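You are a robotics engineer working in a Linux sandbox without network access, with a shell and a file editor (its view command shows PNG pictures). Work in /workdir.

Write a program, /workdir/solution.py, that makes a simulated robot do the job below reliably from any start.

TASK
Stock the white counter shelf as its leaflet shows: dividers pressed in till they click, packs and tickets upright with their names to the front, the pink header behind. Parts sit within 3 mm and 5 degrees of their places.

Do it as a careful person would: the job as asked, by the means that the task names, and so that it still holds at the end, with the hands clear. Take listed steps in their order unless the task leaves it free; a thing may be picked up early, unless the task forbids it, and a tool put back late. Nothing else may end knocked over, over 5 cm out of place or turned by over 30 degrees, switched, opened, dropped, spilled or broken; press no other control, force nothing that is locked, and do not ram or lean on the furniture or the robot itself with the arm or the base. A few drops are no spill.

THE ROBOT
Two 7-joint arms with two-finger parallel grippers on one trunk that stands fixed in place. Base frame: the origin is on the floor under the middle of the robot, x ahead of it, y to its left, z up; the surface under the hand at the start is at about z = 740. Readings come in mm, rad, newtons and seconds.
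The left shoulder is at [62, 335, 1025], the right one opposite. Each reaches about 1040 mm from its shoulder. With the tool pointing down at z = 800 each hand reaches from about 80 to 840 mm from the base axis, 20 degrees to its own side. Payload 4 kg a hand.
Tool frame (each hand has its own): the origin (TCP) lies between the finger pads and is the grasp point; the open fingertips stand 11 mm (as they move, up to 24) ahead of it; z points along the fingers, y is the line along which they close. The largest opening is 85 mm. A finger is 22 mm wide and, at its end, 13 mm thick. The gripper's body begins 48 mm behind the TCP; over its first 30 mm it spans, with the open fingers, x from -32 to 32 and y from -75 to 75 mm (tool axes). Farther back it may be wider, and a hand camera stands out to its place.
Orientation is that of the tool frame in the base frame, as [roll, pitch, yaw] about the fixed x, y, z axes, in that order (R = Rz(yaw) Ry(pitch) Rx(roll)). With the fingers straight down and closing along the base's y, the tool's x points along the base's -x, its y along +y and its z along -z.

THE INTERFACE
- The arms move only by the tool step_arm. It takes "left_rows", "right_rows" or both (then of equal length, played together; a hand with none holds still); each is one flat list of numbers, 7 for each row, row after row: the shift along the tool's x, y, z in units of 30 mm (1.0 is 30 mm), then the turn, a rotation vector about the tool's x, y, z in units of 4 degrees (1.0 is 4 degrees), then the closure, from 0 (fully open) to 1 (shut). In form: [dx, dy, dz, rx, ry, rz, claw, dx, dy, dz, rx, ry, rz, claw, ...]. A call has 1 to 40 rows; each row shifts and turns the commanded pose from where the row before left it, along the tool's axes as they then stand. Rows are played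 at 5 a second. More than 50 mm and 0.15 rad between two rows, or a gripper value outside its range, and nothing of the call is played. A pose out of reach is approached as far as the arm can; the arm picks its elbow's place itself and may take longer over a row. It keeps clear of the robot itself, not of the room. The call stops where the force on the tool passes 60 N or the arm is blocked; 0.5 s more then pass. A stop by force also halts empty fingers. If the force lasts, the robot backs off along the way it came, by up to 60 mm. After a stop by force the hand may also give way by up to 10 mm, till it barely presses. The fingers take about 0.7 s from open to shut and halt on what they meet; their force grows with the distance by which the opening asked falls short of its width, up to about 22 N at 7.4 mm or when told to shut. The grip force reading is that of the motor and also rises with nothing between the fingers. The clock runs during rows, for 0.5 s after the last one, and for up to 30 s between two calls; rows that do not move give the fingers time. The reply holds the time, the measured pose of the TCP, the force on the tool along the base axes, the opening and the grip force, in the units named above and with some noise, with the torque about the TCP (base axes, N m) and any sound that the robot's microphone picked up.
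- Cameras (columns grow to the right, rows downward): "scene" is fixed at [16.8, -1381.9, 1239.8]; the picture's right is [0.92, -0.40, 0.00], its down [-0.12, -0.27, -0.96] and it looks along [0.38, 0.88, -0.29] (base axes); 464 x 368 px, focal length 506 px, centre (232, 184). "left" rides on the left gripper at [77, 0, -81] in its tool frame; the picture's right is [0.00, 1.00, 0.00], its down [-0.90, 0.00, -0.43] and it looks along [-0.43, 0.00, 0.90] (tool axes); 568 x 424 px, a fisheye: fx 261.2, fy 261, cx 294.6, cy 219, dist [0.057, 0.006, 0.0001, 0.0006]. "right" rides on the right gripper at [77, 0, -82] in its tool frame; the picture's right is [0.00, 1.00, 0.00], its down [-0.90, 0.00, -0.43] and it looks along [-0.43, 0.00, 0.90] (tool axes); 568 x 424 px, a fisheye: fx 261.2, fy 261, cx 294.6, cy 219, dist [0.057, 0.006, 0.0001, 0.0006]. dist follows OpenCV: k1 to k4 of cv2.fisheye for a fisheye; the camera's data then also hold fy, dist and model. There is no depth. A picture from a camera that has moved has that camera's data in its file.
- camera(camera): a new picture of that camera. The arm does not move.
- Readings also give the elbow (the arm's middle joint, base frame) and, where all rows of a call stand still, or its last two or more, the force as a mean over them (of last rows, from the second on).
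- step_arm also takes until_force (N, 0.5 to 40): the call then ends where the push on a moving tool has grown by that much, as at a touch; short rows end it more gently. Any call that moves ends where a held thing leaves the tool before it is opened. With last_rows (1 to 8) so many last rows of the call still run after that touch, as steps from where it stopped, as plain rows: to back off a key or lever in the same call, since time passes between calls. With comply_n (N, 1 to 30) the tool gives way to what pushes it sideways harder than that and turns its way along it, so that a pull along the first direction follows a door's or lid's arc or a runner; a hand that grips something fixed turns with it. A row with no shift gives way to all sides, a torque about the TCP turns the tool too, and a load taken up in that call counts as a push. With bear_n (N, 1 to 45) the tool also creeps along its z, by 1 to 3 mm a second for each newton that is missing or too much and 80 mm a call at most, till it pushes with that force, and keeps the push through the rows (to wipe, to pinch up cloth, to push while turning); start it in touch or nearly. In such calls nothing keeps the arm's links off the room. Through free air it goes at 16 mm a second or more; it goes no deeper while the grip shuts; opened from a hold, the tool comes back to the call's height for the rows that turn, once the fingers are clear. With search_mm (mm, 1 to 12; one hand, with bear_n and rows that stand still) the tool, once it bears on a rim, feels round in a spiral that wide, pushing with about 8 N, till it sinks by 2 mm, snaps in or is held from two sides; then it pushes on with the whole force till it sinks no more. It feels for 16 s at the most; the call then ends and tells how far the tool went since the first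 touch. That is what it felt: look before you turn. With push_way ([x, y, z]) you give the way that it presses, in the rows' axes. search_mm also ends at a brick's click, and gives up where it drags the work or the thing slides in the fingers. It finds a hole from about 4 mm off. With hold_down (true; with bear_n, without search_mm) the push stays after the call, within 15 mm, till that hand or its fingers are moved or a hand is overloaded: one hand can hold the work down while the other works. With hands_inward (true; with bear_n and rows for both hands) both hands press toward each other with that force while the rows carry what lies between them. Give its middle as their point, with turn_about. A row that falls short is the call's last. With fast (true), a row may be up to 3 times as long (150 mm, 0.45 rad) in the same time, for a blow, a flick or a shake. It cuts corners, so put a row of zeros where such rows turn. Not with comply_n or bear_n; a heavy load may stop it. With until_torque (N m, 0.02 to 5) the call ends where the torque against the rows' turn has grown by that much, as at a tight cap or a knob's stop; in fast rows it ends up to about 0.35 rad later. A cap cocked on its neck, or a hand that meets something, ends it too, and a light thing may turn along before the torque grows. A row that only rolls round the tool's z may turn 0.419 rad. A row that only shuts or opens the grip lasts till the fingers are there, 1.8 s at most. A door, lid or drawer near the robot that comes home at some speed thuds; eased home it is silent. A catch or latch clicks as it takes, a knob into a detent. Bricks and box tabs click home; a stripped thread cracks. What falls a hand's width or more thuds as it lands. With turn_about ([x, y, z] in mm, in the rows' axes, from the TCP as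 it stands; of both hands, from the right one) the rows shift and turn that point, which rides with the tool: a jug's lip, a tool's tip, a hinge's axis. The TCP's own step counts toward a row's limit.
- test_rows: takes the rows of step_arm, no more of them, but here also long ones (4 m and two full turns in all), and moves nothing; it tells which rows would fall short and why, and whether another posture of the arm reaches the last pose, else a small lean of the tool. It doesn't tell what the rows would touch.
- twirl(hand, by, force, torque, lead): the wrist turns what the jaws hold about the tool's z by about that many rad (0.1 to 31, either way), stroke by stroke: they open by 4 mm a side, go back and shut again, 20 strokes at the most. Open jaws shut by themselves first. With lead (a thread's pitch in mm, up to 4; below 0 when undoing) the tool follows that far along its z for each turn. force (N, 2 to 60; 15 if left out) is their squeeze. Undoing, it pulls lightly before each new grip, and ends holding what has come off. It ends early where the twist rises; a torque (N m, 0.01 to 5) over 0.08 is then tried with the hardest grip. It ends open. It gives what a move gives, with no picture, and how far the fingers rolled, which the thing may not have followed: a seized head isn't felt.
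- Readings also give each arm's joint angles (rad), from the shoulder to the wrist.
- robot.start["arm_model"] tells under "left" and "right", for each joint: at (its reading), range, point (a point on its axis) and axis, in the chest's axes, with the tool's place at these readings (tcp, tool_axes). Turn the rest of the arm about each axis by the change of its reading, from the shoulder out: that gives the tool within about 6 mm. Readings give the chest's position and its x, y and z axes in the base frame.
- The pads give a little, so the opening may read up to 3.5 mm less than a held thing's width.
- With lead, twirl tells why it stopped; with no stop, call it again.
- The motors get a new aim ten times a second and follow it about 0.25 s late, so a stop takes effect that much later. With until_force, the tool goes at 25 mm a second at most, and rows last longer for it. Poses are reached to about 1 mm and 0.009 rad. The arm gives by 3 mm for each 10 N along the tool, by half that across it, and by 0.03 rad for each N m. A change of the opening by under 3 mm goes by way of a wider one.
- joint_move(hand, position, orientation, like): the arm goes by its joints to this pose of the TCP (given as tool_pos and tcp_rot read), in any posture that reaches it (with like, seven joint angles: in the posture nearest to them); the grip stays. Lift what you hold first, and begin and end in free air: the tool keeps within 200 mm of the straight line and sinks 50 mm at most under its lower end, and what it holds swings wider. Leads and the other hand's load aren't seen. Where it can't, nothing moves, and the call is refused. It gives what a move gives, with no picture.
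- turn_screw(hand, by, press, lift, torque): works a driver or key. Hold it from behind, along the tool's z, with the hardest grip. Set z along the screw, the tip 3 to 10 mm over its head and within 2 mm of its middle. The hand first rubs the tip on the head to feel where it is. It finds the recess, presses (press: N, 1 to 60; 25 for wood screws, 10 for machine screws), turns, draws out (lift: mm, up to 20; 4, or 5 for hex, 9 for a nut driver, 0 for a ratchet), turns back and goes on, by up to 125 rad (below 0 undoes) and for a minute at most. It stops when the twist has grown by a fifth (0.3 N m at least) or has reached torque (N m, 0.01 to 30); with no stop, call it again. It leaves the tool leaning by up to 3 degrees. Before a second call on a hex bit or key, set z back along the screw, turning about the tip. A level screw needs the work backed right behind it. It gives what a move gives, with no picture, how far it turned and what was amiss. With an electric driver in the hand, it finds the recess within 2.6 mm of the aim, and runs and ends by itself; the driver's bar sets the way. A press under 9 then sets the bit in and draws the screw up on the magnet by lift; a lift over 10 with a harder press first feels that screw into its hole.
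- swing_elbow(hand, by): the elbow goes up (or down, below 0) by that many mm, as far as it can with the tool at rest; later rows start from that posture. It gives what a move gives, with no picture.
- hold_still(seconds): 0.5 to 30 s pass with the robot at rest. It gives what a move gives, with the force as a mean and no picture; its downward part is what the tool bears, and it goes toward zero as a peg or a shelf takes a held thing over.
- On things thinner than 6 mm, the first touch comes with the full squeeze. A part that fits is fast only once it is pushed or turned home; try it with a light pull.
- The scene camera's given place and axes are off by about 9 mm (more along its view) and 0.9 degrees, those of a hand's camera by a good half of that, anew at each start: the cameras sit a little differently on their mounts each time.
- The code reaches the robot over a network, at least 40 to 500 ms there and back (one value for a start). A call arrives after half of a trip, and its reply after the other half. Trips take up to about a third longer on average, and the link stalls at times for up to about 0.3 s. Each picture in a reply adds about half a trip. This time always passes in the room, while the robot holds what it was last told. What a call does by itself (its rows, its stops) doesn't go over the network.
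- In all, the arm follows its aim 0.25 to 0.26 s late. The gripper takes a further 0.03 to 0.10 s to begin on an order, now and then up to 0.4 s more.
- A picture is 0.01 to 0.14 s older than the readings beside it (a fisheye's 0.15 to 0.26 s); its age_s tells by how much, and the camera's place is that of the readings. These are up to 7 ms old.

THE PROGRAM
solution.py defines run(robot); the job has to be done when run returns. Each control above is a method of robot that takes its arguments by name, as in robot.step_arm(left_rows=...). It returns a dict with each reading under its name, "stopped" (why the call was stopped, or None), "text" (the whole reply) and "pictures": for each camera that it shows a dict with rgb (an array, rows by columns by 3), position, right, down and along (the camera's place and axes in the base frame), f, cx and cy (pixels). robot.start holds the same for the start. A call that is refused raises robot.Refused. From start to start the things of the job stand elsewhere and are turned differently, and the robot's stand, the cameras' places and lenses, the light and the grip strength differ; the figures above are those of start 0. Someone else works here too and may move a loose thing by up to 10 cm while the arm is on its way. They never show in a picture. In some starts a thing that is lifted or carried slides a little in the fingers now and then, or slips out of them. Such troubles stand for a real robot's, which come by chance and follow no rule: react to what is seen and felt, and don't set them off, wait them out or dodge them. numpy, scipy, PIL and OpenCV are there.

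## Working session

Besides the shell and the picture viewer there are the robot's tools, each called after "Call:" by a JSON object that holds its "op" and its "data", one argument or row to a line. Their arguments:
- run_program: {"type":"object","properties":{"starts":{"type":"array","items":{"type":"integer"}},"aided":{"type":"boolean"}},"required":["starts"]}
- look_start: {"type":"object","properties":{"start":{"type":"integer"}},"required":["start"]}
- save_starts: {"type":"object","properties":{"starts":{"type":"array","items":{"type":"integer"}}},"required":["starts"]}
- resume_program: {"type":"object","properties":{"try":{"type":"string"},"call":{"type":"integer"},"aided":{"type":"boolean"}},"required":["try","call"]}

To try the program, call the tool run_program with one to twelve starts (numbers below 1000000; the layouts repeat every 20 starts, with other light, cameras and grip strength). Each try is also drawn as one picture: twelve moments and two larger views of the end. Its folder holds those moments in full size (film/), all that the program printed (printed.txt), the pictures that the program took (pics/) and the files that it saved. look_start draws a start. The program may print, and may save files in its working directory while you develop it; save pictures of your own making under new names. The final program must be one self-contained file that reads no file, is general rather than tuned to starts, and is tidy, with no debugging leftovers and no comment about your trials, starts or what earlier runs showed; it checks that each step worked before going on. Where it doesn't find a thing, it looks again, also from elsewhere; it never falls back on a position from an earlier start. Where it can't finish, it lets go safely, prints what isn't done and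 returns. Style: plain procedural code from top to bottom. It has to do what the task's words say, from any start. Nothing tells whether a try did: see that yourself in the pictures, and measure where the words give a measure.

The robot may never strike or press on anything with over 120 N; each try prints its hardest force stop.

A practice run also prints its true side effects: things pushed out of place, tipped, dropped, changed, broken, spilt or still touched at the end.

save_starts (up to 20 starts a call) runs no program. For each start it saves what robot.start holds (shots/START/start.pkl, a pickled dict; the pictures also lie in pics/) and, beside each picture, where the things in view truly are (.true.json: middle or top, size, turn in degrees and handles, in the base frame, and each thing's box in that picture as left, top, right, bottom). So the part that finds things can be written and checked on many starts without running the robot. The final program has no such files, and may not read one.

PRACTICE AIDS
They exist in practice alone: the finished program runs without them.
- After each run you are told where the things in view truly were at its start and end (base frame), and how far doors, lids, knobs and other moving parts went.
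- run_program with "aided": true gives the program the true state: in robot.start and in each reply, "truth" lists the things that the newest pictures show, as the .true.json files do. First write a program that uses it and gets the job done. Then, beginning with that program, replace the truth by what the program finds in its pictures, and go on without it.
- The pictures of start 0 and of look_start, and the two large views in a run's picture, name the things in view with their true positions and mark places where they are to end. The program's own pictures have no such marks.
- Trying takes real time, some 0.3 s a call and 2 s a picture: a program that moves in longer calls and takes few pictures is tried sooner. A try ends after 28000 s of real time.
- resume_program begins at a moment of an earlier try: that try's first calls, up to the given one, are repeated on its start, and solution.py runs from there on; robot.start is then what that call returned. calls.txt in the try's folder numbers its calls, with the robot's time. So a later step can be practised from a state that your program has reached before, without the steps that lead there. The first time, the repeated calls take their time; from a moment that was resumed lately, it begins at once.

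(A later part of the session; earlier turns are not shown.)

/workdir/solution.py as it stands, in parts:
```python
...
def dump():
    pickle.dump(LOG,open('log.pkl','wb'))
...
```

View /workdir/view/a.png

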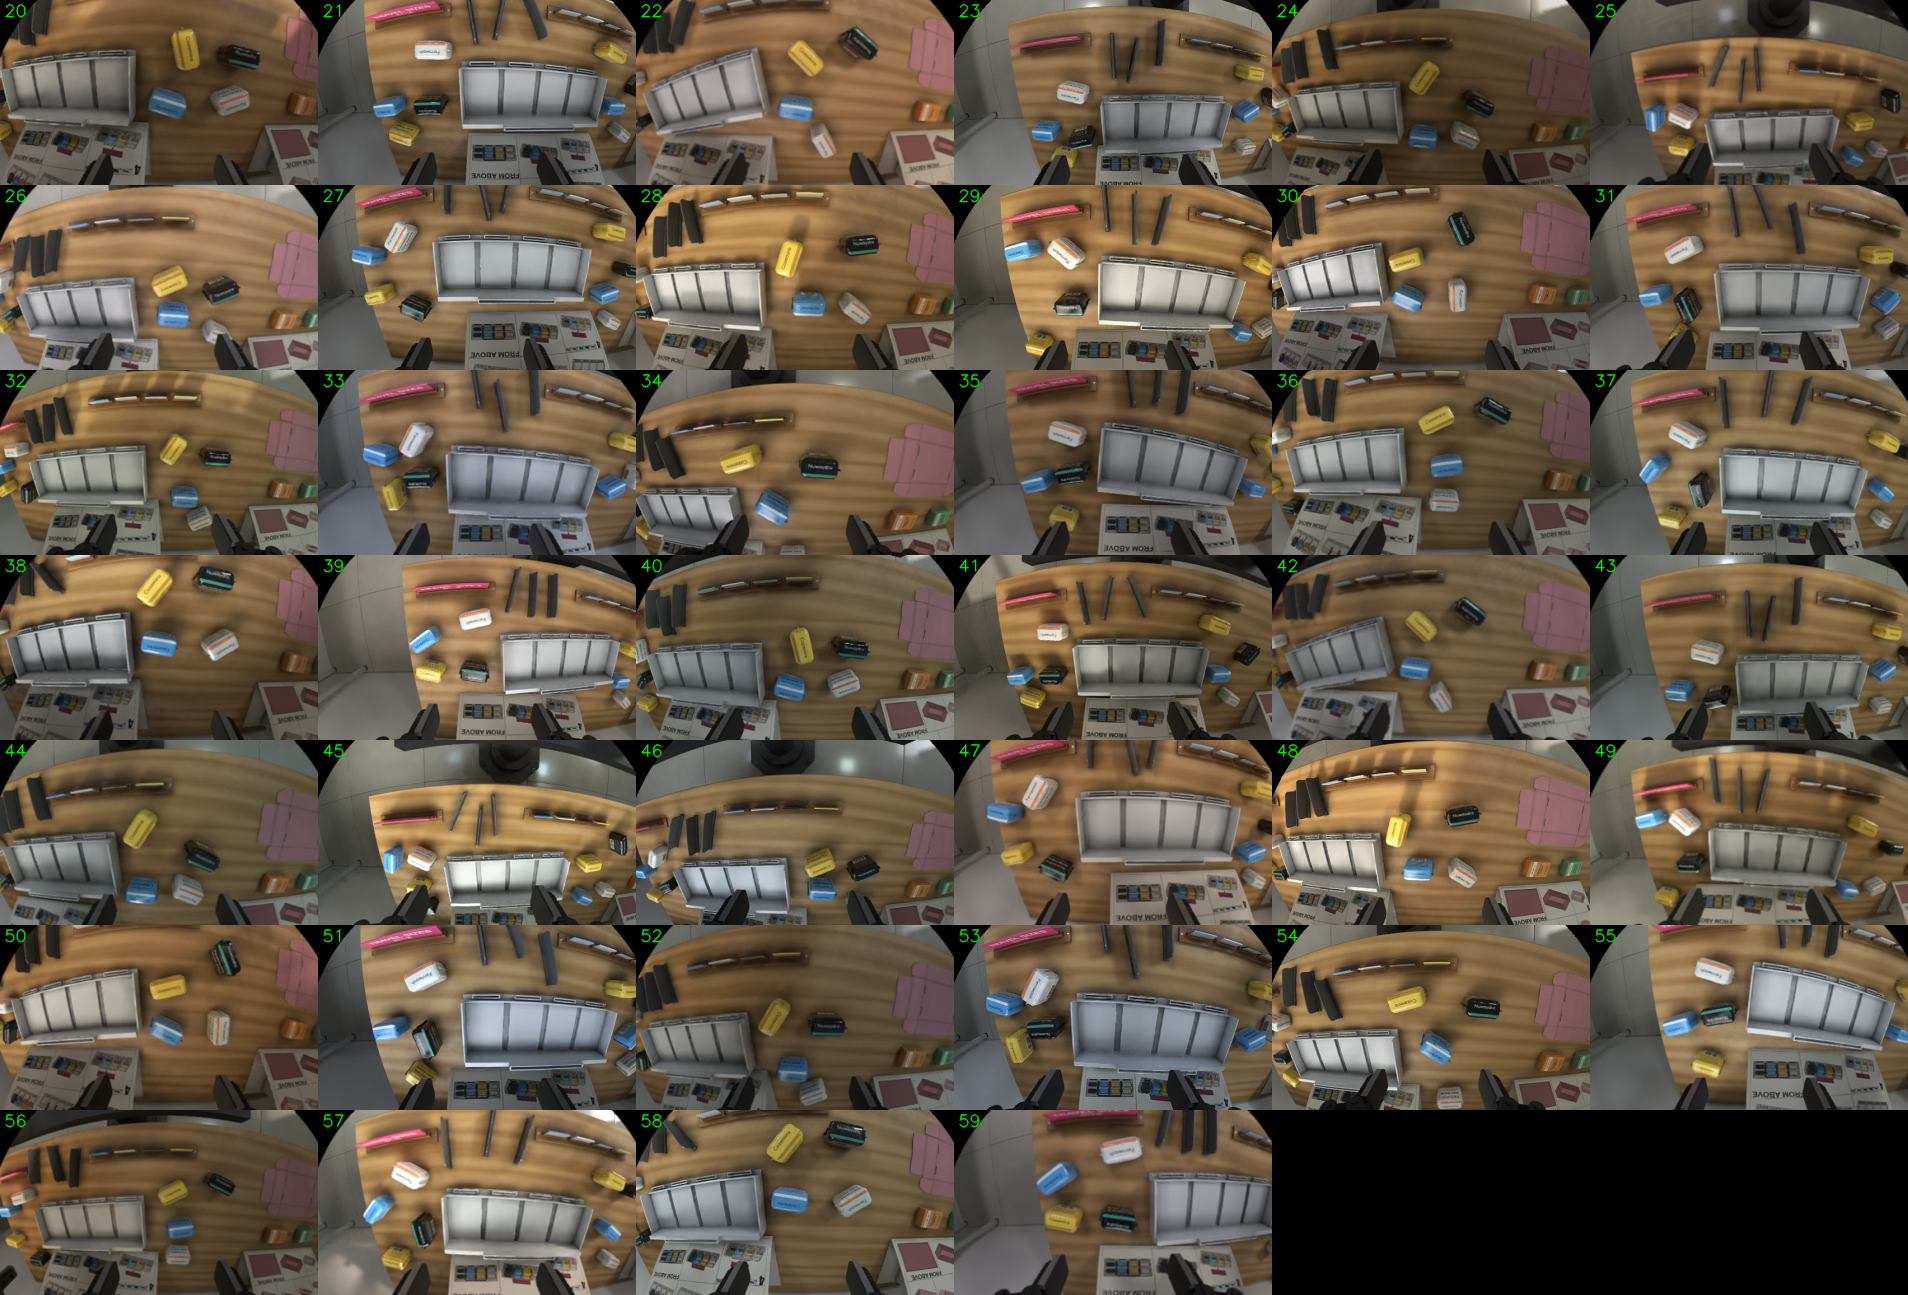

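```bash
cd /workdir; cat > dev/rec.py <<'E'


# ---- development recorder (not part of the final program) ----
import pickle as _pickle, traceback as _tb, builtins as _b
_LOG = []
_TXT = []
def note(*a):
    _TXT.append('[%d] ' % (len(_LOG) - 1) + ' '.join(str(np.round(x, 2).tolist()) if isinstance(x, (np.ndarray, float, np.floating)) else str(x) for x in a))
class _Rec:
    def __init__(self, r):
        self._r = r; self.start = r.start; self.Refused = r.Refused
        _LOG.append(('start', {}, r.start))
    def __getattr__(self, name):
        def f(**kw):
            try:
                out = getattr(self._r, name)(**kw)
            except self._r.Refused as e:
                _LOG.append((name, kw, {'refused': str(e)})); note('REFUSED', name, e); raise
            _LOG.append((name, kw, out))
            extra = [l for l in out['text'].split('\n') if not l.startswith(('t:', 'left', 'right', 'chest', 'taken'))]
            if name != 'test_rows' and (extra or out.get('stopped')): note('   >>', out.get('stopped'), extra)
            return out
        return f
_run = run
def run(robot):
    try:
        _run(_Rec(robot))
    except Exception:
        _TXT.append(_tb.format_exc()); print(_tb.format_exc()[-700:])
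    finally:
        _pickle.dump(_LOG, open('log.pkl', 'wb')); open('notes.txt', 'w').write('\n'.join(_TXT) + '\n')
E
cat > dev/p1_base.py <<'E'
import numpy as np
import cv2
from scipy.spatial.transform import Rotation

inv = np.linalg.inv
norm = np.linalg.norm

FULL_OPENING = 85.0
HANDS = ('right', 'left')
YAW_MIDDLE = {'right': -135.0, 'left': 150.0}

robot = None
reading = {}
asked_opening = {}
mount = {}


def shift(x=0.0, y=0.0, z=0.0):
    T = np.eye(4)
    T[:3, 3] = x, y, z
    return T


def turn(axis, degrees):
    T = np.eye(4)
    T[:3, :3] = Rotation.from_euler(axis, degrees, degrees=True).as_matrix()
    return T


def twist(v):
    """The pose given by a shift (mm) and a rotation vector (rad)."""
    T = shift(*v[:3])
    T[:3, :3] = cv2.Rodrigues(np.array(v[3:6], float))[0]
    return T


def rotvec(T):
    return Rotation.from_matrix(T[:3, :3]).as_rotvec()


def apply(T, points):
    return np.asarray(points, float) @ T[:3, :3].T + T[:3, 3]


def heading(T):
    """The turn about the vertical, in degrees, judged by the pose's y axis."""
    return np.degrees(np.arctan2(-T[0, 1], T[1, 1]))


def apart(A, B):
    """Distance (mm) and angle (degrees) between two poses."""
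    return norm(A[:3, 3] - B[:3, 3]), np.degrees(norm(rotvec(inv(A) @ B)))


DOWN = turn('y', 180)


def pointing_down(x, y, z, yaw):
    return shift(x, y, z) @ turn('z', yaw) @ DOWN


def tool(hand):
    T = shift(*reading[hand + '_tool_pos'])
    T[:3, :3] = Rotation.from_euler('xyz', reading[hand + '_tcp_rot']).as_matrix()
    return T


def opening(hand):
    return reading[hand + '_gripper_width']


def wrist_yaw(hand, T):
    """The tool's heading, counted within the one turn that this wrist can make."""
    return (heading(T) - YAW_MIDDLE[hand] + 180) % 360 - 180 + YAW_MIDDLE[hand]


def stretch(hand, A, B, speed):
    """Poses, one a row, that lead straight from A to B and start and end gently."""
    yaw_a, yaw_b = wrist_yaw(hand, A), wrist_yaw(hand, B)
    lean_a, lean_b = turn('z', -yaw_a) @ A, turn('z', -yaw_b) @ B
    lean = rotvec(inv(lean_a) @ lean_b)
    length = max(norm(B[:3, 3] - A[:3, 3]), 320 * (np.radians(abs(yaw_b - yaw_a)) + norm(lean)))
    sizes = np.ones(1)
    while sizes.sum() < length:
        k = np.arange(len(sizes) + 1)
        sizes = np.minimum(speed, np.minimum(6 * 2.0 ** k, 1.5 * 2.0 ** k[::-1]))
    poses = []
    for s in np.cumsum(sizes) / sizes.sum():
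        T = turn('z', yaw_a + s * (yaw_b - yaw_a)) @ lean_a @ twist(np.r_[0, 0, 0, s * lean])
        T[:3, 3] = A[:3, 3] + s * (B[:3, 3] - A[:3, 3])
        poses.append(T)
    return poses


def rows_through(hand, poses):
    """The rows that take the tool from where it is through these poses."""
    rows = []
    for A, B in zip([tool(hand)] + poses, poses):
        step = inv(A) @ B
        closure = 1 - asked_opening[hand] / FULL_OPENING
        rows.append([*(step[:3, 3] / 30), *(np.degrees(rotvec(step)) / 4), closure])
    return rows


def play(hand, rows, **options):
    """Plays the rows and tells whether they ran to their end."""
    for i in range(0, len(rows), 40):
        flat = [float(v) for row in rows[i:i + 40] for v in row]
        reply = robot.step_arm(**{hand + '_rows': flat}, **options)
        reading.clear()
        reading.update(reply)
        if reply['stopped']:
            return False
    return True


def move(hand, *goals, speed=45.0, **options):
    poses = [tool(hand)]
    for goal in goals:
        poses += stretch(hand, poses[-1], goal, speed)
    return play(hand, rows_through(hand, poses[1:] + poses[-1:]), **options)


def set_opening(hand, width):
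    asked_opening[hand] = float(np.clip(width, 0, FULL_OPENING))
    play(hand, rows_through(hand, [tool(hand)] * 2))


def begin(the_robot):
    global robot
    robot = the_robot
    reading.update(robot.start)
    for hand in HANDS:
        asked_opening[hand] = FULL_OPENING
        mount[hand] = np.eye(4)
E
cat > dev/x4.py <<'E'
def run(r):
    begin(r)
    T=r.start['truth']; T=T['things'] if isinstance(T,dict) else T
    sx,sy=[t for t in T if 'shelf' in t['name']][0]['centre'][:2]
    def go(h,yaw,x,y,z):
        G=pointing_down(x,y,z,yaw); move(h,G); robot.camera(camera=h); note(h,yaw,x,y,z,apart(G,tool(h)),reading[h+'_joint angles'])
    go('left',10,450,250,1020)
    go('right',0,450,-230,1020)
    move('left',pointing_down(330,430,1020,45))
    for yaw,dx,dy,z in((0,0,-110,890),(0,0,90,890),(0,-150,150,880),(-90,-20,100,890),(-180,-50,0,910),(-90,0,-130,900),(-90,-180,-150,890),(0,-130,-90,890),(0,-60,-330,940),(0,110,-350,940),(-90,0,-450,940)):
        go('right',yaw,sx+dx,sy+dy,z)
    move('right',pointing_down(380,-480,1020,-20))
    for yaw,dx,dy,z in((10,-60,350,940),(10,90,330,940),(10,0,130,890),(90,0,150,900),(180,-50,170,910),(90,0,420,940)):
        go('left',yaw,sx+dx,sy+dy,z)
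    for h,G in (('left',[pointing_down(900,400,900,90)]),('right',[pointing_down(292,-375,800,-90)]),('right',[pointing_down(400,-375,900,-90),pointing_down(400,-375,900,-200),pointing_down(400,-375,900,-310)]),('right',[pointing_down(500,-375,900,0)])):
        o=robot.test_rows(**{h+'_rows':[float(v) for row in rows_through(h,G) for v in row]}); note({k:v for k,v in o.items() if k not in('truth','pictures')})
E
cat dev/p1_base.py dev/x4.py dev/rec.py > solution.py
```

```text
(no output)
```

Call:
{"op": "run_program", "data": {
  "starts": [22,33,14,45,39,48,52,15],
  "aided": true
}}

```text
start 22: the program ran to its end; ended at 77 s after 44 calls; force stops 0; side effects: none; picture: runs/008_start22/film.png
truly, at the start (base frame, mm): counter shelf middle [497.0, -57.0, 785.0], turned -82.0 degrees; white travel pack middle [630.0, 287.0, 776.0], turned -151.0 degrees; white travel pack middle [414.0, -338.0, 776.0], turned -90.0 degrees; white lane ticket middle [287.0, 98.0, 766.0], turned -90.0 degrees; yellow travel pack middle [565.0, -461.0, 776.0], turned 3.0 degrees; yellow travel pack middle [421.0, 239.0, 776.0], turned 44.0 degrees; yellow lane ticket middle [287.0, 248.0, 766.0], turned -90.0 degrees; blue travel pack middle [435.0, -452.0, 776.0], turned 20.0 degrees; blue travel pack middle [536.0, 216.0, 776.0], turned -100.0 degrees; blue lane ticket middle [287.0, 23.0, 766.0], turned -90.0 degrees; black travel pack middle [385.0, 354.0, 776.0], turned -124.0 degrees; black travel pack middle [575.0, -364.0, 776.0], turned -66.0 degrees; black lane ticket middle [287.0, 173.0, 766.0], turned -90.0 degrees; pink header board middle [292.0, -375.0, 779.0], turned -90.0 degrees; lane divider middle [294.0, -81.0, 766.0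], turned -118.0 degrees; lane divider middle [303.0, -149.0, 766.0], turned -88.0 degrees
truly, at the end (base frame, mm): counter shelf middle [497.0, -57.0, 785.0], turned -82.0 degrees; white travel pack middle [630.0, 287.0, 776.0], turned -151.0 degrees; white travel pack middle [414.0, -338.0, 776.0], turned -90.0 degrees; white lane ticket middle [287.0, 98.0, 766.0], turned -90.0 degrees; yellow travel pack middle [565.0, -461.0, 776.0], turned 3.0 degrees; yellow travel pack middle [421.0, 239.0, 776.0], turned 44.0 degrees; yellow lane ticket middle [287.0, 248.0, 766.0], turned -90.0 degrees; blue travel pack middle [435.0, -452.0, 776.0], turned 20.0 degrees; blue travel pack middle [536.0, 216.0, 776.0], turned -100.0 degrees; blue lane ticket middle [287.0, 23.0, 766.0], turned -90.0 degrees; black travel pack middle [385.0, 354.0, 776.0], turned -124.0 degrees; black travel pack middle [575.0, -364.0, 776.0], turned -66.0 degrees; black lane ticket middle [287.0, 173.0, 766.0], turned -90.0 degrees; pink header board middle [292.0, -375.0, 779.0], turned -90.0 degrees; lane divider middle [294.0, -81.0, 766.0], turned -118.0 degrees; lane divider middle [303.0, -149.0, 766.0], turned -88.0 degrees

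start 33: the program ran to its end; ended at 76 s after 44 calls; force stops 0; side effects: none; picture: runs/008_start33/film.png
truly, at the start (base frame, mm): counter shelf middle [519.0, -164.0, 785.0], turned -93.0 degrees; white travel pack middle [487.0, 229.0, 776.0], turned 176.0 degrees; white travel pack middle [407.0, -430.0, 776.0], turned -37.0 degrees; white lane ticket middle [287.0, -2.0, 766.0], turned -90.0 degrees; yellow travel pack middle [549.0, -523.0, 776.0], turned 3.0 degrees; yellow travel pack middle [383.0, 137.0, 776.0], turned -92.0 degrees; yellow lane ticket middle [287.0, 148.0, 766.0], turned -90.0 degrees; blue travel pack middle [434.0, -541.0, 776.0], turned -111.0 degrees; blue travel pack middle [526.0, 127.0, 776.0], turned -66.0 degrees; blue lane ticket middle [287.0, -77.0, 766.0], turned -90.0 degrees; black travel pack middle [367.0, 251.0, 776.0], turned 72.0 degrees; black travel pack middle [502.0, -429.0, 776.0], turned -89.0 degrees; black lane ticket middle [287.0, 73.0, 766.0], turned -90.0 degrees; pink header board middle [292.0, -475.0, 779.0], turned -90.0 degrees; lane divider middle [293.0, -157.0, 766.0], turned -86.0 degrees; lane divider middle [339.0, -232.0, 766.0], turned -78.0 degrees
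truly, at the end (base frame, mm): counter shelf middle [519.0, -164.0, 785.0], turned -93.0 degrees; white travel pack middle [487.0, 229.0, 776.0], turned 176.0 degrees; white travel pack middle [407.0, -430.0, 776.0], turned -37.0 degrees; white lane ticket middle [287.0, -2.0, 766.0], turned -90.0 degrees; yellow travel pack middle [549.0, -523.0, 776.0], turned 3.0 degrees; yellow travel pack middle [383.0, 137.0, 776.0], turned -92.0 degrees; yellow lane ticket middle [287.0, 148.0, 766.0], turned -90.0 degrees; blue travel pack middle [434.0, -541.0, 776.0], turned -111.0 degrees; blue travel pack middle [526.0, 127.0, 776.0], turned -66.0 degrees; blue lane ticket middle [287.0, -77.0, 766.0], turned -90.0 degrees; black travel pack middle [367.0, 251.0, 776.0], turned 72.0 degrees; black travel pack middle [502.0, -429.0, 776.0], turned -89.0 degrees; black lane ticket middle [287.0, 73.0, 766.0], turned -90.0 degrees; pink header board middle [292.0, -475.0, 779.0], turned -90.0 degrees; lane divider middle [293.0, -157.0, 766.0], turned -86.0 degrees; lane divider middle [339.0, -232.0, 766.0], turned -78.0 degrees

start 14: the program ran to its end; ended at 76 s after 44 calls; force stops 0; side effects: none; picture: runs/008_start14/film.png
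truly, at the start (base frame, mm): counter shelf middle [623.0, -103.0, 785.0], turned -90.0 degrees; white travel pack middle [760.0, 236.0, 776.0], turned -87.0 degrees; white travel pack middle [488.0, -345.0, 776.0], turned -107.0 degrees; white lane ticket middle [387.0, 48.0, 766.0], turned -90.0 degrees; yellow travel pack middle [712.0, -377.0, 776.0], turned 55.0 degrees; yellow travel pack middle [465.0, 132.0, 776.0], turned -77.0 degrees; yellow lane ticket middle [387.0, 198.0, 766.0], turned -90.0 degrees; blue travel pack middle [512.0, -477.0, 776.0], turned -8.0 degrees; blue travel pack middle [586.0, 195.0, 776.0], turned -124.0 degrees; blue lane ticket middle [387.0, -27.0, 766.0], turned -90.0 degrees; black travel pack middle [482.0, 297.0, 776.0], turned 87.0 degrees; black travel pack middle [620.0, -375.0, 776.0], turned 90.0 degrees; black lane ticket middle [387.0, 123.0, 766.0], turned -90.0 degrees; pink header board middle [392.0, -425.0, 779.0], turned -90.0 degrees; lane divider middle [420.0, -157.0, 766.0], turned -87.0 degrees; lane divider middle [450.0, -95.0, 766.0], turned -74.0 degrees
truly, at the end (base frame, mm): counter shelf middle [623.0, -103.0, 785.0], turned -90.0 degrees; white travel pack middle [760.0, 236.0, 776.0], turned -87.0 degrees; white travel pack middle [488.0, -345.0, 776.0], turned -107.0 degrees; white lane ticket middle [387.0, 48.0, 766.0], turned -90.0 degrees; yellow travel pack middle [712.0, -377.0, 776.0], turned 55.0 degrees; yellow travel pack middle [465.0, 132.0, 776.0], turned -77.0 degrees; yellow lane ticket middle [387.0, 198.0, 766.0], turned -90.0 degrees; blue travel pack middle [512.0, -477.0, 776.0], turned -8.0 degrees; blue travel pack middle [586.0, 195.0, 776.0], turned -124.0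 degrees; blue lane ticket middle [387.0, -27.0, 766.0], turned -90.0 degrees; black travel pack middle [482.0, 297.0, 776.0], turned 87.0 degrees; black travel pack middle [620.0, -375.0, 776.0], turned 90.0 degrees; black lane ticket middle [387.0, 123.0, 766.0], turned -90.0 degrees; pink header board middle [392.0, -425.0, 779.0], turned -90.0 degrees; lane divider middle [420.0, -157.0, 766.0], turned -87.0 degrees; lane divider middle [450.0, -95.0, 766.0], turned -74.0 degrees

start 45: the program ran to its end; ended at 96 s after 44 calls; force stops 0; side effects: none; picture: runs/008_start45/film.png
truly, at the start (base frame, mm): counter shelf middle [589.0, -113.0, 785.0], turned -87.0 degrees; white travel pack middle [656.0, 324.0, 776.0], turned -101.0 degrees; white travel pack middle [515.0, -385.0, 776.0], turned -116.0 degrees; white lane ticket middle [387.0, 48.0, 766.0], turned -90.0 degrees; yellow travel pack middle [625.0, -417.0, 776.0], turned 84.0 degrees; yellow travel pack middle [530.0, 180.0, 776.0], turned -84.0 degrees; yellow lane ticket middle [387.0, 198.0, 766.0], turned -90.0 degrees; blue travel pack middle [520.0, -493.0, 776.0], turned 164.0 degrees; blue travel pack middle [680.0, 202.0, 776.0], turned -114.0 degrees; blue lane ticket middle [387.0, -27.0, 766.0], turned -90.0 degrees; black travel pack middle [450.0, 307.0, 776.0], turned -152.0 degrees; black travel pack middle [718.0, -404.0, 776.0], turned -65.0 degrees; black lane ticket middle [387.0, 123.0, 766.0], turned -90.0 degrees; pink header board middle [392.0, -425.0, 779.0], turned -90.0 degrees; lane divider middle [394.0, -163.0, 766.0], turned -85.0 degrees; lane divider middle [425.0, -207.0, 766.0], turned -96.0 degrees
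truly, at the end (base frame, mm): counter shelf middle [589.0, -113.0, 785.0], turned -87.0 degrees; white travel pack middle [656.0, 324.0, 776.0], turned -101.0 degrees; white travel pack middle [515.0, -385.0, 776.0], turned -116.0 degrees; white lane ticket middle [387.0, 48.0, 766.0], turned -90.0 degrees; yellow travel pack middle [625.0, -417.0, 776.0], turned 84.0 degrees; yellow travel pack middle [530.0, 180.0, 776.0], turned -84.0 degrees; yellow lane ticket middle [387.0, 198.0, 766.0], turned -90.0 degrees; blue travel pack middle [520.0, -493.0, 776.0], turned 164.0 degrees; blue travel pack middle [680.0, 202.0, 776.0], turned -114.0 degrees; blue lane ticket middle [387.0, -27.0, 766.0], turned -90.0 degrees; black travel pack middle [450.0, 307.0, 776.0], turned -152.0 degrees; black travel pack middle [718.0, -404.0, 776.0], turned -65.0 degrees; black lane ticket middle [387.0, 123.0, 766.0], turned -90.0 degrees; pink header board middle [392.0, -425.0, 779.0], turned -90.0 degrees; lane divider middle [394.0, -163.0, 766.0], turned -85.0 degrees; lane divider middle [425.0, -207.0, 766.0], turned -96.0 degrees

start 39: the program ran to its end; ended at 73 s after 44 calls; force stops 0; side effects: none; picture: runs/008_start39/film.png
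truly, at the start (base frame, mm): counter shelf middle [483.0, -199.0, 785.0], turned -86.0 degrees; white travel pack middle [644.0, 148.0, 776.0], turned 57.0 degrees; white travel pack middle [374.0, -466.0, 776.0], turned -78.0 degrees; white lane ticket middle [287.0, -52.0, 766.0], turned -90.0 degrees; yellow travel pack middle [516.0, -599.0, 776.0], turned 78.0 degrees; yellow travel pack middle [428.0, 84.0, 776.0], turned -100.0 degrees; yellow lane ticket middle [287.0, 98.0, 766.0], turned -90.0 degrees; blue travel pack middle [423.0, -603.0, 776.0], turned -61.0 degrees; blue travel pack middle [551.0, 72.0, 776.0], turned -88.0 degrees; blue lane ticket middle [287.0, -127.0, 766.0], turned -90.0 degrees; black travel pack middle [428.0, 227.0, 776.0], turned 165.0 degrees; black travel pack middle [519.0, -472.0, 776.0], turned -99.0 degrees; black lane ticket middle [287.0, 23.0, 766.0], turned -90.0 degrees; pink header board middle [292.0, -525.0, 779.0], turned -90.0 degrees; lane divider middle [303.0, -260.0, 766.0], turned -88.0 degrees; lane divider middle [306.0, -316.0, 766.0], turned -91.0 degrees
truly, at the end (base frame, mm): counter shelf middle [483.0, -199.0, 785.0], turned -86.0 degrees; white travel pack middle [644.0, 148.0, 776.0], turned 57.0 degrees; white travel pack middle [374.0, -466.0, 776.0], turned -78.0 degrees; white lane ticket middle [287.0, -52.0, 766.0], turned -90.0 degrees; yellow travel pack middle [516.0, -599.0, 776.0], turned 78.0 degrees; yellow travel pack middle [428.0, 84.0, 776.0], turned -100.0 degrees; yellow lane ticket middle [287.0, 98.0, 766.0], turned -90.0 degrees; blue travel pack middle [423.0, -603.0, 776.0], turned -61.0 degrees; blue travel pack middle [551.0, 72.0, 776.0], turned -88.0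 degrees; blue lane ticket middle [287.0, -127.0, 766.0], turned -90.0 degrees; black travel pack middle [428.0, 227.0, 776.0], turned 165.0 degrees; black travel pack middle [519.0, -472.0, 776.0], turned -99.0 degrees; black lane ticket middle [287.0, 23.0, 766.0], turned -90.0 degrees; pink header board middle [292.0, -525.0, 779.0], turned -90.0 degrees; lane divider middle [303.0, -260.0, 766.0], turned -88.0 degrees; lane divider middle [306.0, -316.0, 766.0], turned -91.0 degrees

start 48: the program ran to its end; ended at 76 s after 44 calls; force stops 0; side effects: none; picture: runs/008_start48/film.png
truly, at the start (base frame, mm): counter shelf middle [560.0, -108.0, 785.0], turned -93.0 degrees; white travel pack middle [601.0, 321.0, 776.0], turned -124.0 degrees; white travel pack middle [484.0, -373.0, 776.0], turned -82.0 degrees; white lane ticket middle [337.0, 48.0, 766.0], turned -90.0 degrees; yellow travel pack middle [605.0, -502.0, 776.0], turned 59.0 degrees; yellow travel pack middle [476.0, 155.0, 776.0], turned 162.0 degrees; yellow lane ticket middle [337.0, 198.0, 766.0], turned -90.0 degrees; blue travel pack middle [444.0, -467.0, 776.0], turned 165.0 degrees; blue travel pack middle [589.0, 200.0, 776.0], turned 87.0 degrees; blue lane ticket middle [337.0, -27.0, 766.0], turned -90.0 degrees; black travel pack middle [442.0, 309.0, 776.0], turned 101.0 degrees; black travel pack middle [613.0, -370.0, 776.0], turned -89.0 degrees; black lane ticket middle [337.0, 123.0, 766.0], turned -90.0 degrees; pink header board middle [342.0, -425.0, 779.0], turned -90.0 degrees; lane divider middle [366.0, -96.0, 766.0], turned -79.0 degrees; lane divider middle [363.0, -154.0, 766.0], turned -99.0 degrees
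truly, at the end (base frame, mm): counter shelf middle [560.0, -108.0, 785.0], turned -93.0 degrees; white travel pack middle [601.0, 321.0, 776.0], turned -124.0 degrees; white travel pack middle [484.0, -373.0, 776.0], turned -82.0 degrees; white lane ticket middle [337.0, 48.0, 766.0], turned -90.0 degrees; yellow travel pack middle [605.0, -502.0, 776.0], turned 59.0 degrees; yellow travel pack middle [476.0, 155.0, 776.0], turned 162.0 degrees; yellow lane ticket middle [337.0, 198.0, 766.0], turned -90.0 degrees; blue travel pack middle [444.0, -467.0, 776.0], turned 165.0 degrees; blue travel pack middle [589.0, 200.0, 776.0], turned 87.0 degrees; blue lane ticket middle [337.0, -27.0, 766.0], turned -90.0 degrees; black travel pack middle [442.0, 309.0, 776.0], turned 101.0 degrees; black travel pack middle [613.0, -370.0, 776.0], turned -89.0 degrees; black lane ticket middle [337.0, 123.0, 766.0], turned -90.0 degrees; pink header board middle [342.0, -425.0, 779.0], turned -90.0 degrees; lane divider middle [366.0, -96.0, 766.0], turned -79.0 degrees; lane divider middle [363.0, -154.0, 766.0], turned -99.0 degrees

start 52: the program ran to its end; ended at 68 s after 44 calls; force stops 0; side effects: none; picture: runs/008_start52/film.png
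truly, at the start (base frame, mm): counter shelf middle [595.0, -205.0, 785.0], turned -90.0 degrees; white travel pack middle [746.0, 161.0, 776.0], turned -63.0 degrees; white travel pack middle [482.0, -479.0, 776.0], turned -95.0 degrees; white lane ticket middle [387.0, -52.0, 766.0], turned -90.0 degrees; yellow travel pack middle [631.0, -625.0, 776.0], turned 108.0 degrees; yellow travel pack middle [523.0, 68.0, 776.0], turned -34.0 degrees; yellow lane ticket middle [387.0, 98.0, 766.0], turned -90.0 degrees; blue travel pack middle [539.0, -598.0, 776.0], turned -85.0 degrees; blue travel pack middle [666.0, 105.0, 776.0], turned -94.0 degrees; blue lane ticket middle [387.0, -127.0, 766.0], turned -90.0 degrees; black travel pack middle [541.0, 185.0, 776.0], turned 89.0 degrees; black travel pack middle [649.0, -474.0, 776.0], turned 153.0 degrees; black lane ticket middle [387.0, 23.0, 766.0], turned -90.0 degrees; pink header board middle [392.0, -525.0, 779.0], turned -90.0 degrees; lane divider middle [408.0, -254.0, 766.0], turned -79.0 degrees; lane divider middle [419.0, -313.0, 766.0], turned -96.0 degrees
truly, at the end (base frame, mm): counter shelf middle [595.0, -205.0, 785.0], turned -90.0 degrees; white travel pack middle [746.0, 161.0, 776.0], turned -63.0 degrees; white travel pack middle [482.0, -479.0, 776.0], turned -95.0 degrees; white lane ticket middle [387.0, -52.0, 766.0], turned -90.0 degrees; yellow travel pack middle [631.0, -625.0, 776.0], turned 108.0 degrees; yellow travel pack middle [523.0, 68.0, 776.0], turned -34.0 degrees; yellow lane ticket middle [387.0, 98.0, 766.0], turned -90.0 degrees; blue travel pack middle [539.0, -598.0, 776.0], turned -85.0 degrees; blue travel pack middle [666.0, 105.0, 776.0], turned -94.0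 degrees; blue lane ticket middle [387.0, -127.0, 766.0], turned -90.0 degrees; black travel pack middle [541.0, 185.0, 776.0], turned 89.0 degrees; black travel pack middle [649.0, -474.0, 776.0], turned 153.0 degrees; black lane ticket middle [387.0, 23.0, 766.0], turned -90.0 degrees; pink header board middle [392.0, -525.0, 779.0], turned -90.0 degrees; lane divider middle [408.0, -254.0, 766.0], turned -79.0 degrees; lane divider middle [419.0, -313.0, 766.0], turned -96.0 degrees

start 15: the program ran to its end; ended at 75 s after 44 calls; force stops 0; side effects: none; picture: runs/008_start15/film.png
truly, at the start (base frame, mm): counter shelf middle [490.0, -112.0, 785.0], turned -97.0 degrees; white travel pack middle [455.0, 324.0, 776.0], turned -55.0 degrees; white travel pack middle [411.0, -380.0, 776.0], turned -111.0 degrees; white lane ticket middle [287.0, 48.0, 766.0], turned -90.0 degrees; yellow travel pack middle [644.0, -423.0, 776.0], turned 72.0 degrees; yellow travel pack middle [408.0, 180.0, 776.0], turned -121.0 degrees; yellow lane ticket middle [287.0, 198.0, 766.0], turned -90.0 degrees; blue travel pack middle [528.0, -480.0, 776.0], turned -80.0 degrees; blue travel pack middle [545.0, 170.0, 776.0], turned 83.0 degrees; blue lane ticket middle [287.0, -27.0, 766.0], turned -90.0 degrees; black travel pack middle [370.0, 288.0, 776.0], turned 82.0 degrees; black travel pack middle [507.0, -375.0, 776.0], turned -82.0 degrees; black lane ticket middle [287.0, 123.0, 766.0], turned -90.0 degrees; pink header board middle [292.0, -425.0, 779.0], turned -90.0 degrees; lane divider middle [303.0, -110.0, 766.0], turned -96.0 degrees; lane divider middle [284.0, -173.0, 766.0], turned -95.0 degrees
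truly, at the end (base frame, mm): counter shelf middle [490.0, -112.0, 785.0], turned -97.0 degrees; white travel pack middle [455.0, 324.0, 776.0], turned -55.0 degrees; white travel pack middle [411.0, -380.0, 776.0], turned -111.0 degrees; white lane ticket middle [287.0, 48.0, 766.0], turned -90.0 degrees; yellow travel pack middle [644.0, -423.0, 776.0], turned 72.0 degrees; yellow travel pack middle [408.0, 180.0, 776.0], turned -121.0 degrees; yellow lane ticket middle [287.0, 198.0, 766.0], turned -90.0 degrees; blue travel pack middle [528.0, -480.0, 776.0], turned -80.0 degrees; blue travel pack middle [545.0, 170.0, 776.0], turned 83.0 degrees; blue lane ticket middle [287.0, -27.0, 766.0], turned -90.0 degrees; black travel pack middle [370.0, 288.0, 776.0], turned 82.0 degrees; black travel pack middle [507.0, -375.0, 776.0], turned -82.0 degrees; black lane ticket middle [287.0, 123.0, 766.0], turned -90.0 degrees; pink header board middle [292.0, -425.0, 779.0], turned -90.0 degrees; lane divider middle [303.0, -110.0, 766.0], turned -96.0 degrees; lane divider middle [284.0, -173.0, 766.0], turned -95.0 degrees
```

```bash
cd /workdir; ls runs | tail -8; cat runs/*_start14/notes.txt | cut -c1-700
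```

```text
008_start14
008_start15
008_start22
008_start33
008_start39
008_start45
008_start48
008_start52
[2] left 10 450 250 1020 (np.float64(0.4358898943540426), np.float64(0.24350559705074923)) [-0.23, 0.295, -0.567, 1.648, 0.168, 1.248, 2.601]
[4] right 0 450 -230 1020 (np.float64(1.3453624047073727), np.float64(0.03300665563523715)) [-0.305, 0.344, -0.759, 1.628, 0.244, 1.269, 2.644]
[7] right 0 623.0 -213.0 890 (np.float64(0.3741657386773577), np.float64(0.03300665563523715)) [-0.093, 0.843, -0.609, 1.227, 0.473, 1.211, 2.621]
[9] right 0 623.0 -13.0 890 (np.float64(0.6708203932499507), np.float64(0.03300665563523715)) [0.316, 1.007, -0.569, 0.846, 0.482, 1.389, 2.402]
[11] right 0 473.0 47.0 880 (np.float64(1.1445523142259455), np.float64(0.03300665563523715)) [0.433, 0.817, -0.59, 1.311, 0.461, 1.148, 2.08]
[13] right -90 603.0 -3.0 890 (np.float64(1.5362291495737306), np.float64(0.3322726452863612)) [0.45, 0.918, -0.222, 0.939, 0.18, 1.3, 0.941]
[15] right -180 573.0 -103.0 910 (np.float64(1.67630546142399), np.float64(0.033956549408429314)) [0.485, 0.702, 0.131, 1.281, -0.093, 1.164, -0.349]
[17] right -90 623.0 -233.0 900 (np.float64(0.8062257748298691), np.float64(0.5565234828284951)) [0.044, 0.752, -0.241, 1.25, 0.18, 1.157, 1.271]
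[19] right -90 443.0 -253.0 890 (np.float64(2.0445048300260824), np.float64(0.32600823348913044)) [-0.021, 0.414, -0.288, 1.918, 0.161, 0.833, 1.22]
[21] right 0 493.0 -193.0 890 (np.float64(2.1118712081942967), np.float64(0.2525714271541475)) [-0.126, 0.609, -0.668, 1.702, 0.44, 0.983, 2.435]
[23] right 0 563.0 -433.0 940 (np.float64(3.3376638536556804), np.float64(0.5220585789140999)) [-0.606, 0.695, -0.724, 1.396, 0.468, 1.23, 2.986]
[25] right 0 733.0 -453.0 940 (np.float64(1.224744871391617), np.float64(0.28942003992179544)) [-0.347, 1.283, -1.667, 0.412, 1.539, 1.868, 3.058]
[27] right -90 623.0 -553.0 940 (np.float64(0.7348469228349659), np.float64(0.23197530472225822)) [-0.801, 1.192, -1.539, 0.979, 1.237, 1.754, 1.368]
[30] left 10 563.0 247.0 940 (np.float64(0.8602325267042039), np.float64(0.12029947287484778)) [-0.122, 0.616, -0.482, 1.422, 0.295, 1.175, 2.567]
[32] left 10 713.0 227.0 940 (np.float64(1.2999999999999894), np.float64(0.12029947287484778)) [0.037, 1.0, -0.426, 0.637, 0.356, 1.55, 2.679]
[34] left 10 623.0 27.0 890 (np.float64(0.57445626465379), np.float64(0.2974022079684189)) [0.337, 0.962, -0.424, 0.89, 0.356, 1.349, 2.3]
[36] left 90 623.0 47.0 900 (np.float64(1.2409673645990793), np.float64(0.16194758324998404)) [0.407, 0.897, -0.147, 0.934, 0.117, 1.318, 1.044]
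[38] left 180 573.0 67.0 910 (np.float64(1.236931687685267), np.float64(0.09125232892150532)) [0.586, 0.744, 0.23, 1.215, -0.169, 1.201, -0.354]
[40] left 90 623.0 317.0 940 (np.float64(1.8275666882496648), np.float64(0.2994725017492731)) [-0.063, 0.686, -0.157, 1.223, 0.106, 1.236, 1.471]
[41] {'stopped': None, 'text': 'left hand would fall short: row 1 (row 1: joint 4 at its end (1 is at the shoulder); short by 140.0 mm and 0.0 rad; no clear posture reaches the last pose from here)', 'left hand would fall short': 'row 1 (row 1: joint 4 at its end (1 is at the shoulder); short by 140.0 mm and 0.0 rad; no clear posture reaches the last pose from here)'}
[42] {'stopped': None, 'text': 'every row is in reach', 'every row is in reach': ''}
[43] {'stopped': None, 'text': 'every row is in reach', 'every row is in reach': ''}
[44] {'stopped': None, 'text': 'every row is in reach', 'every row is in reach': ''}
```

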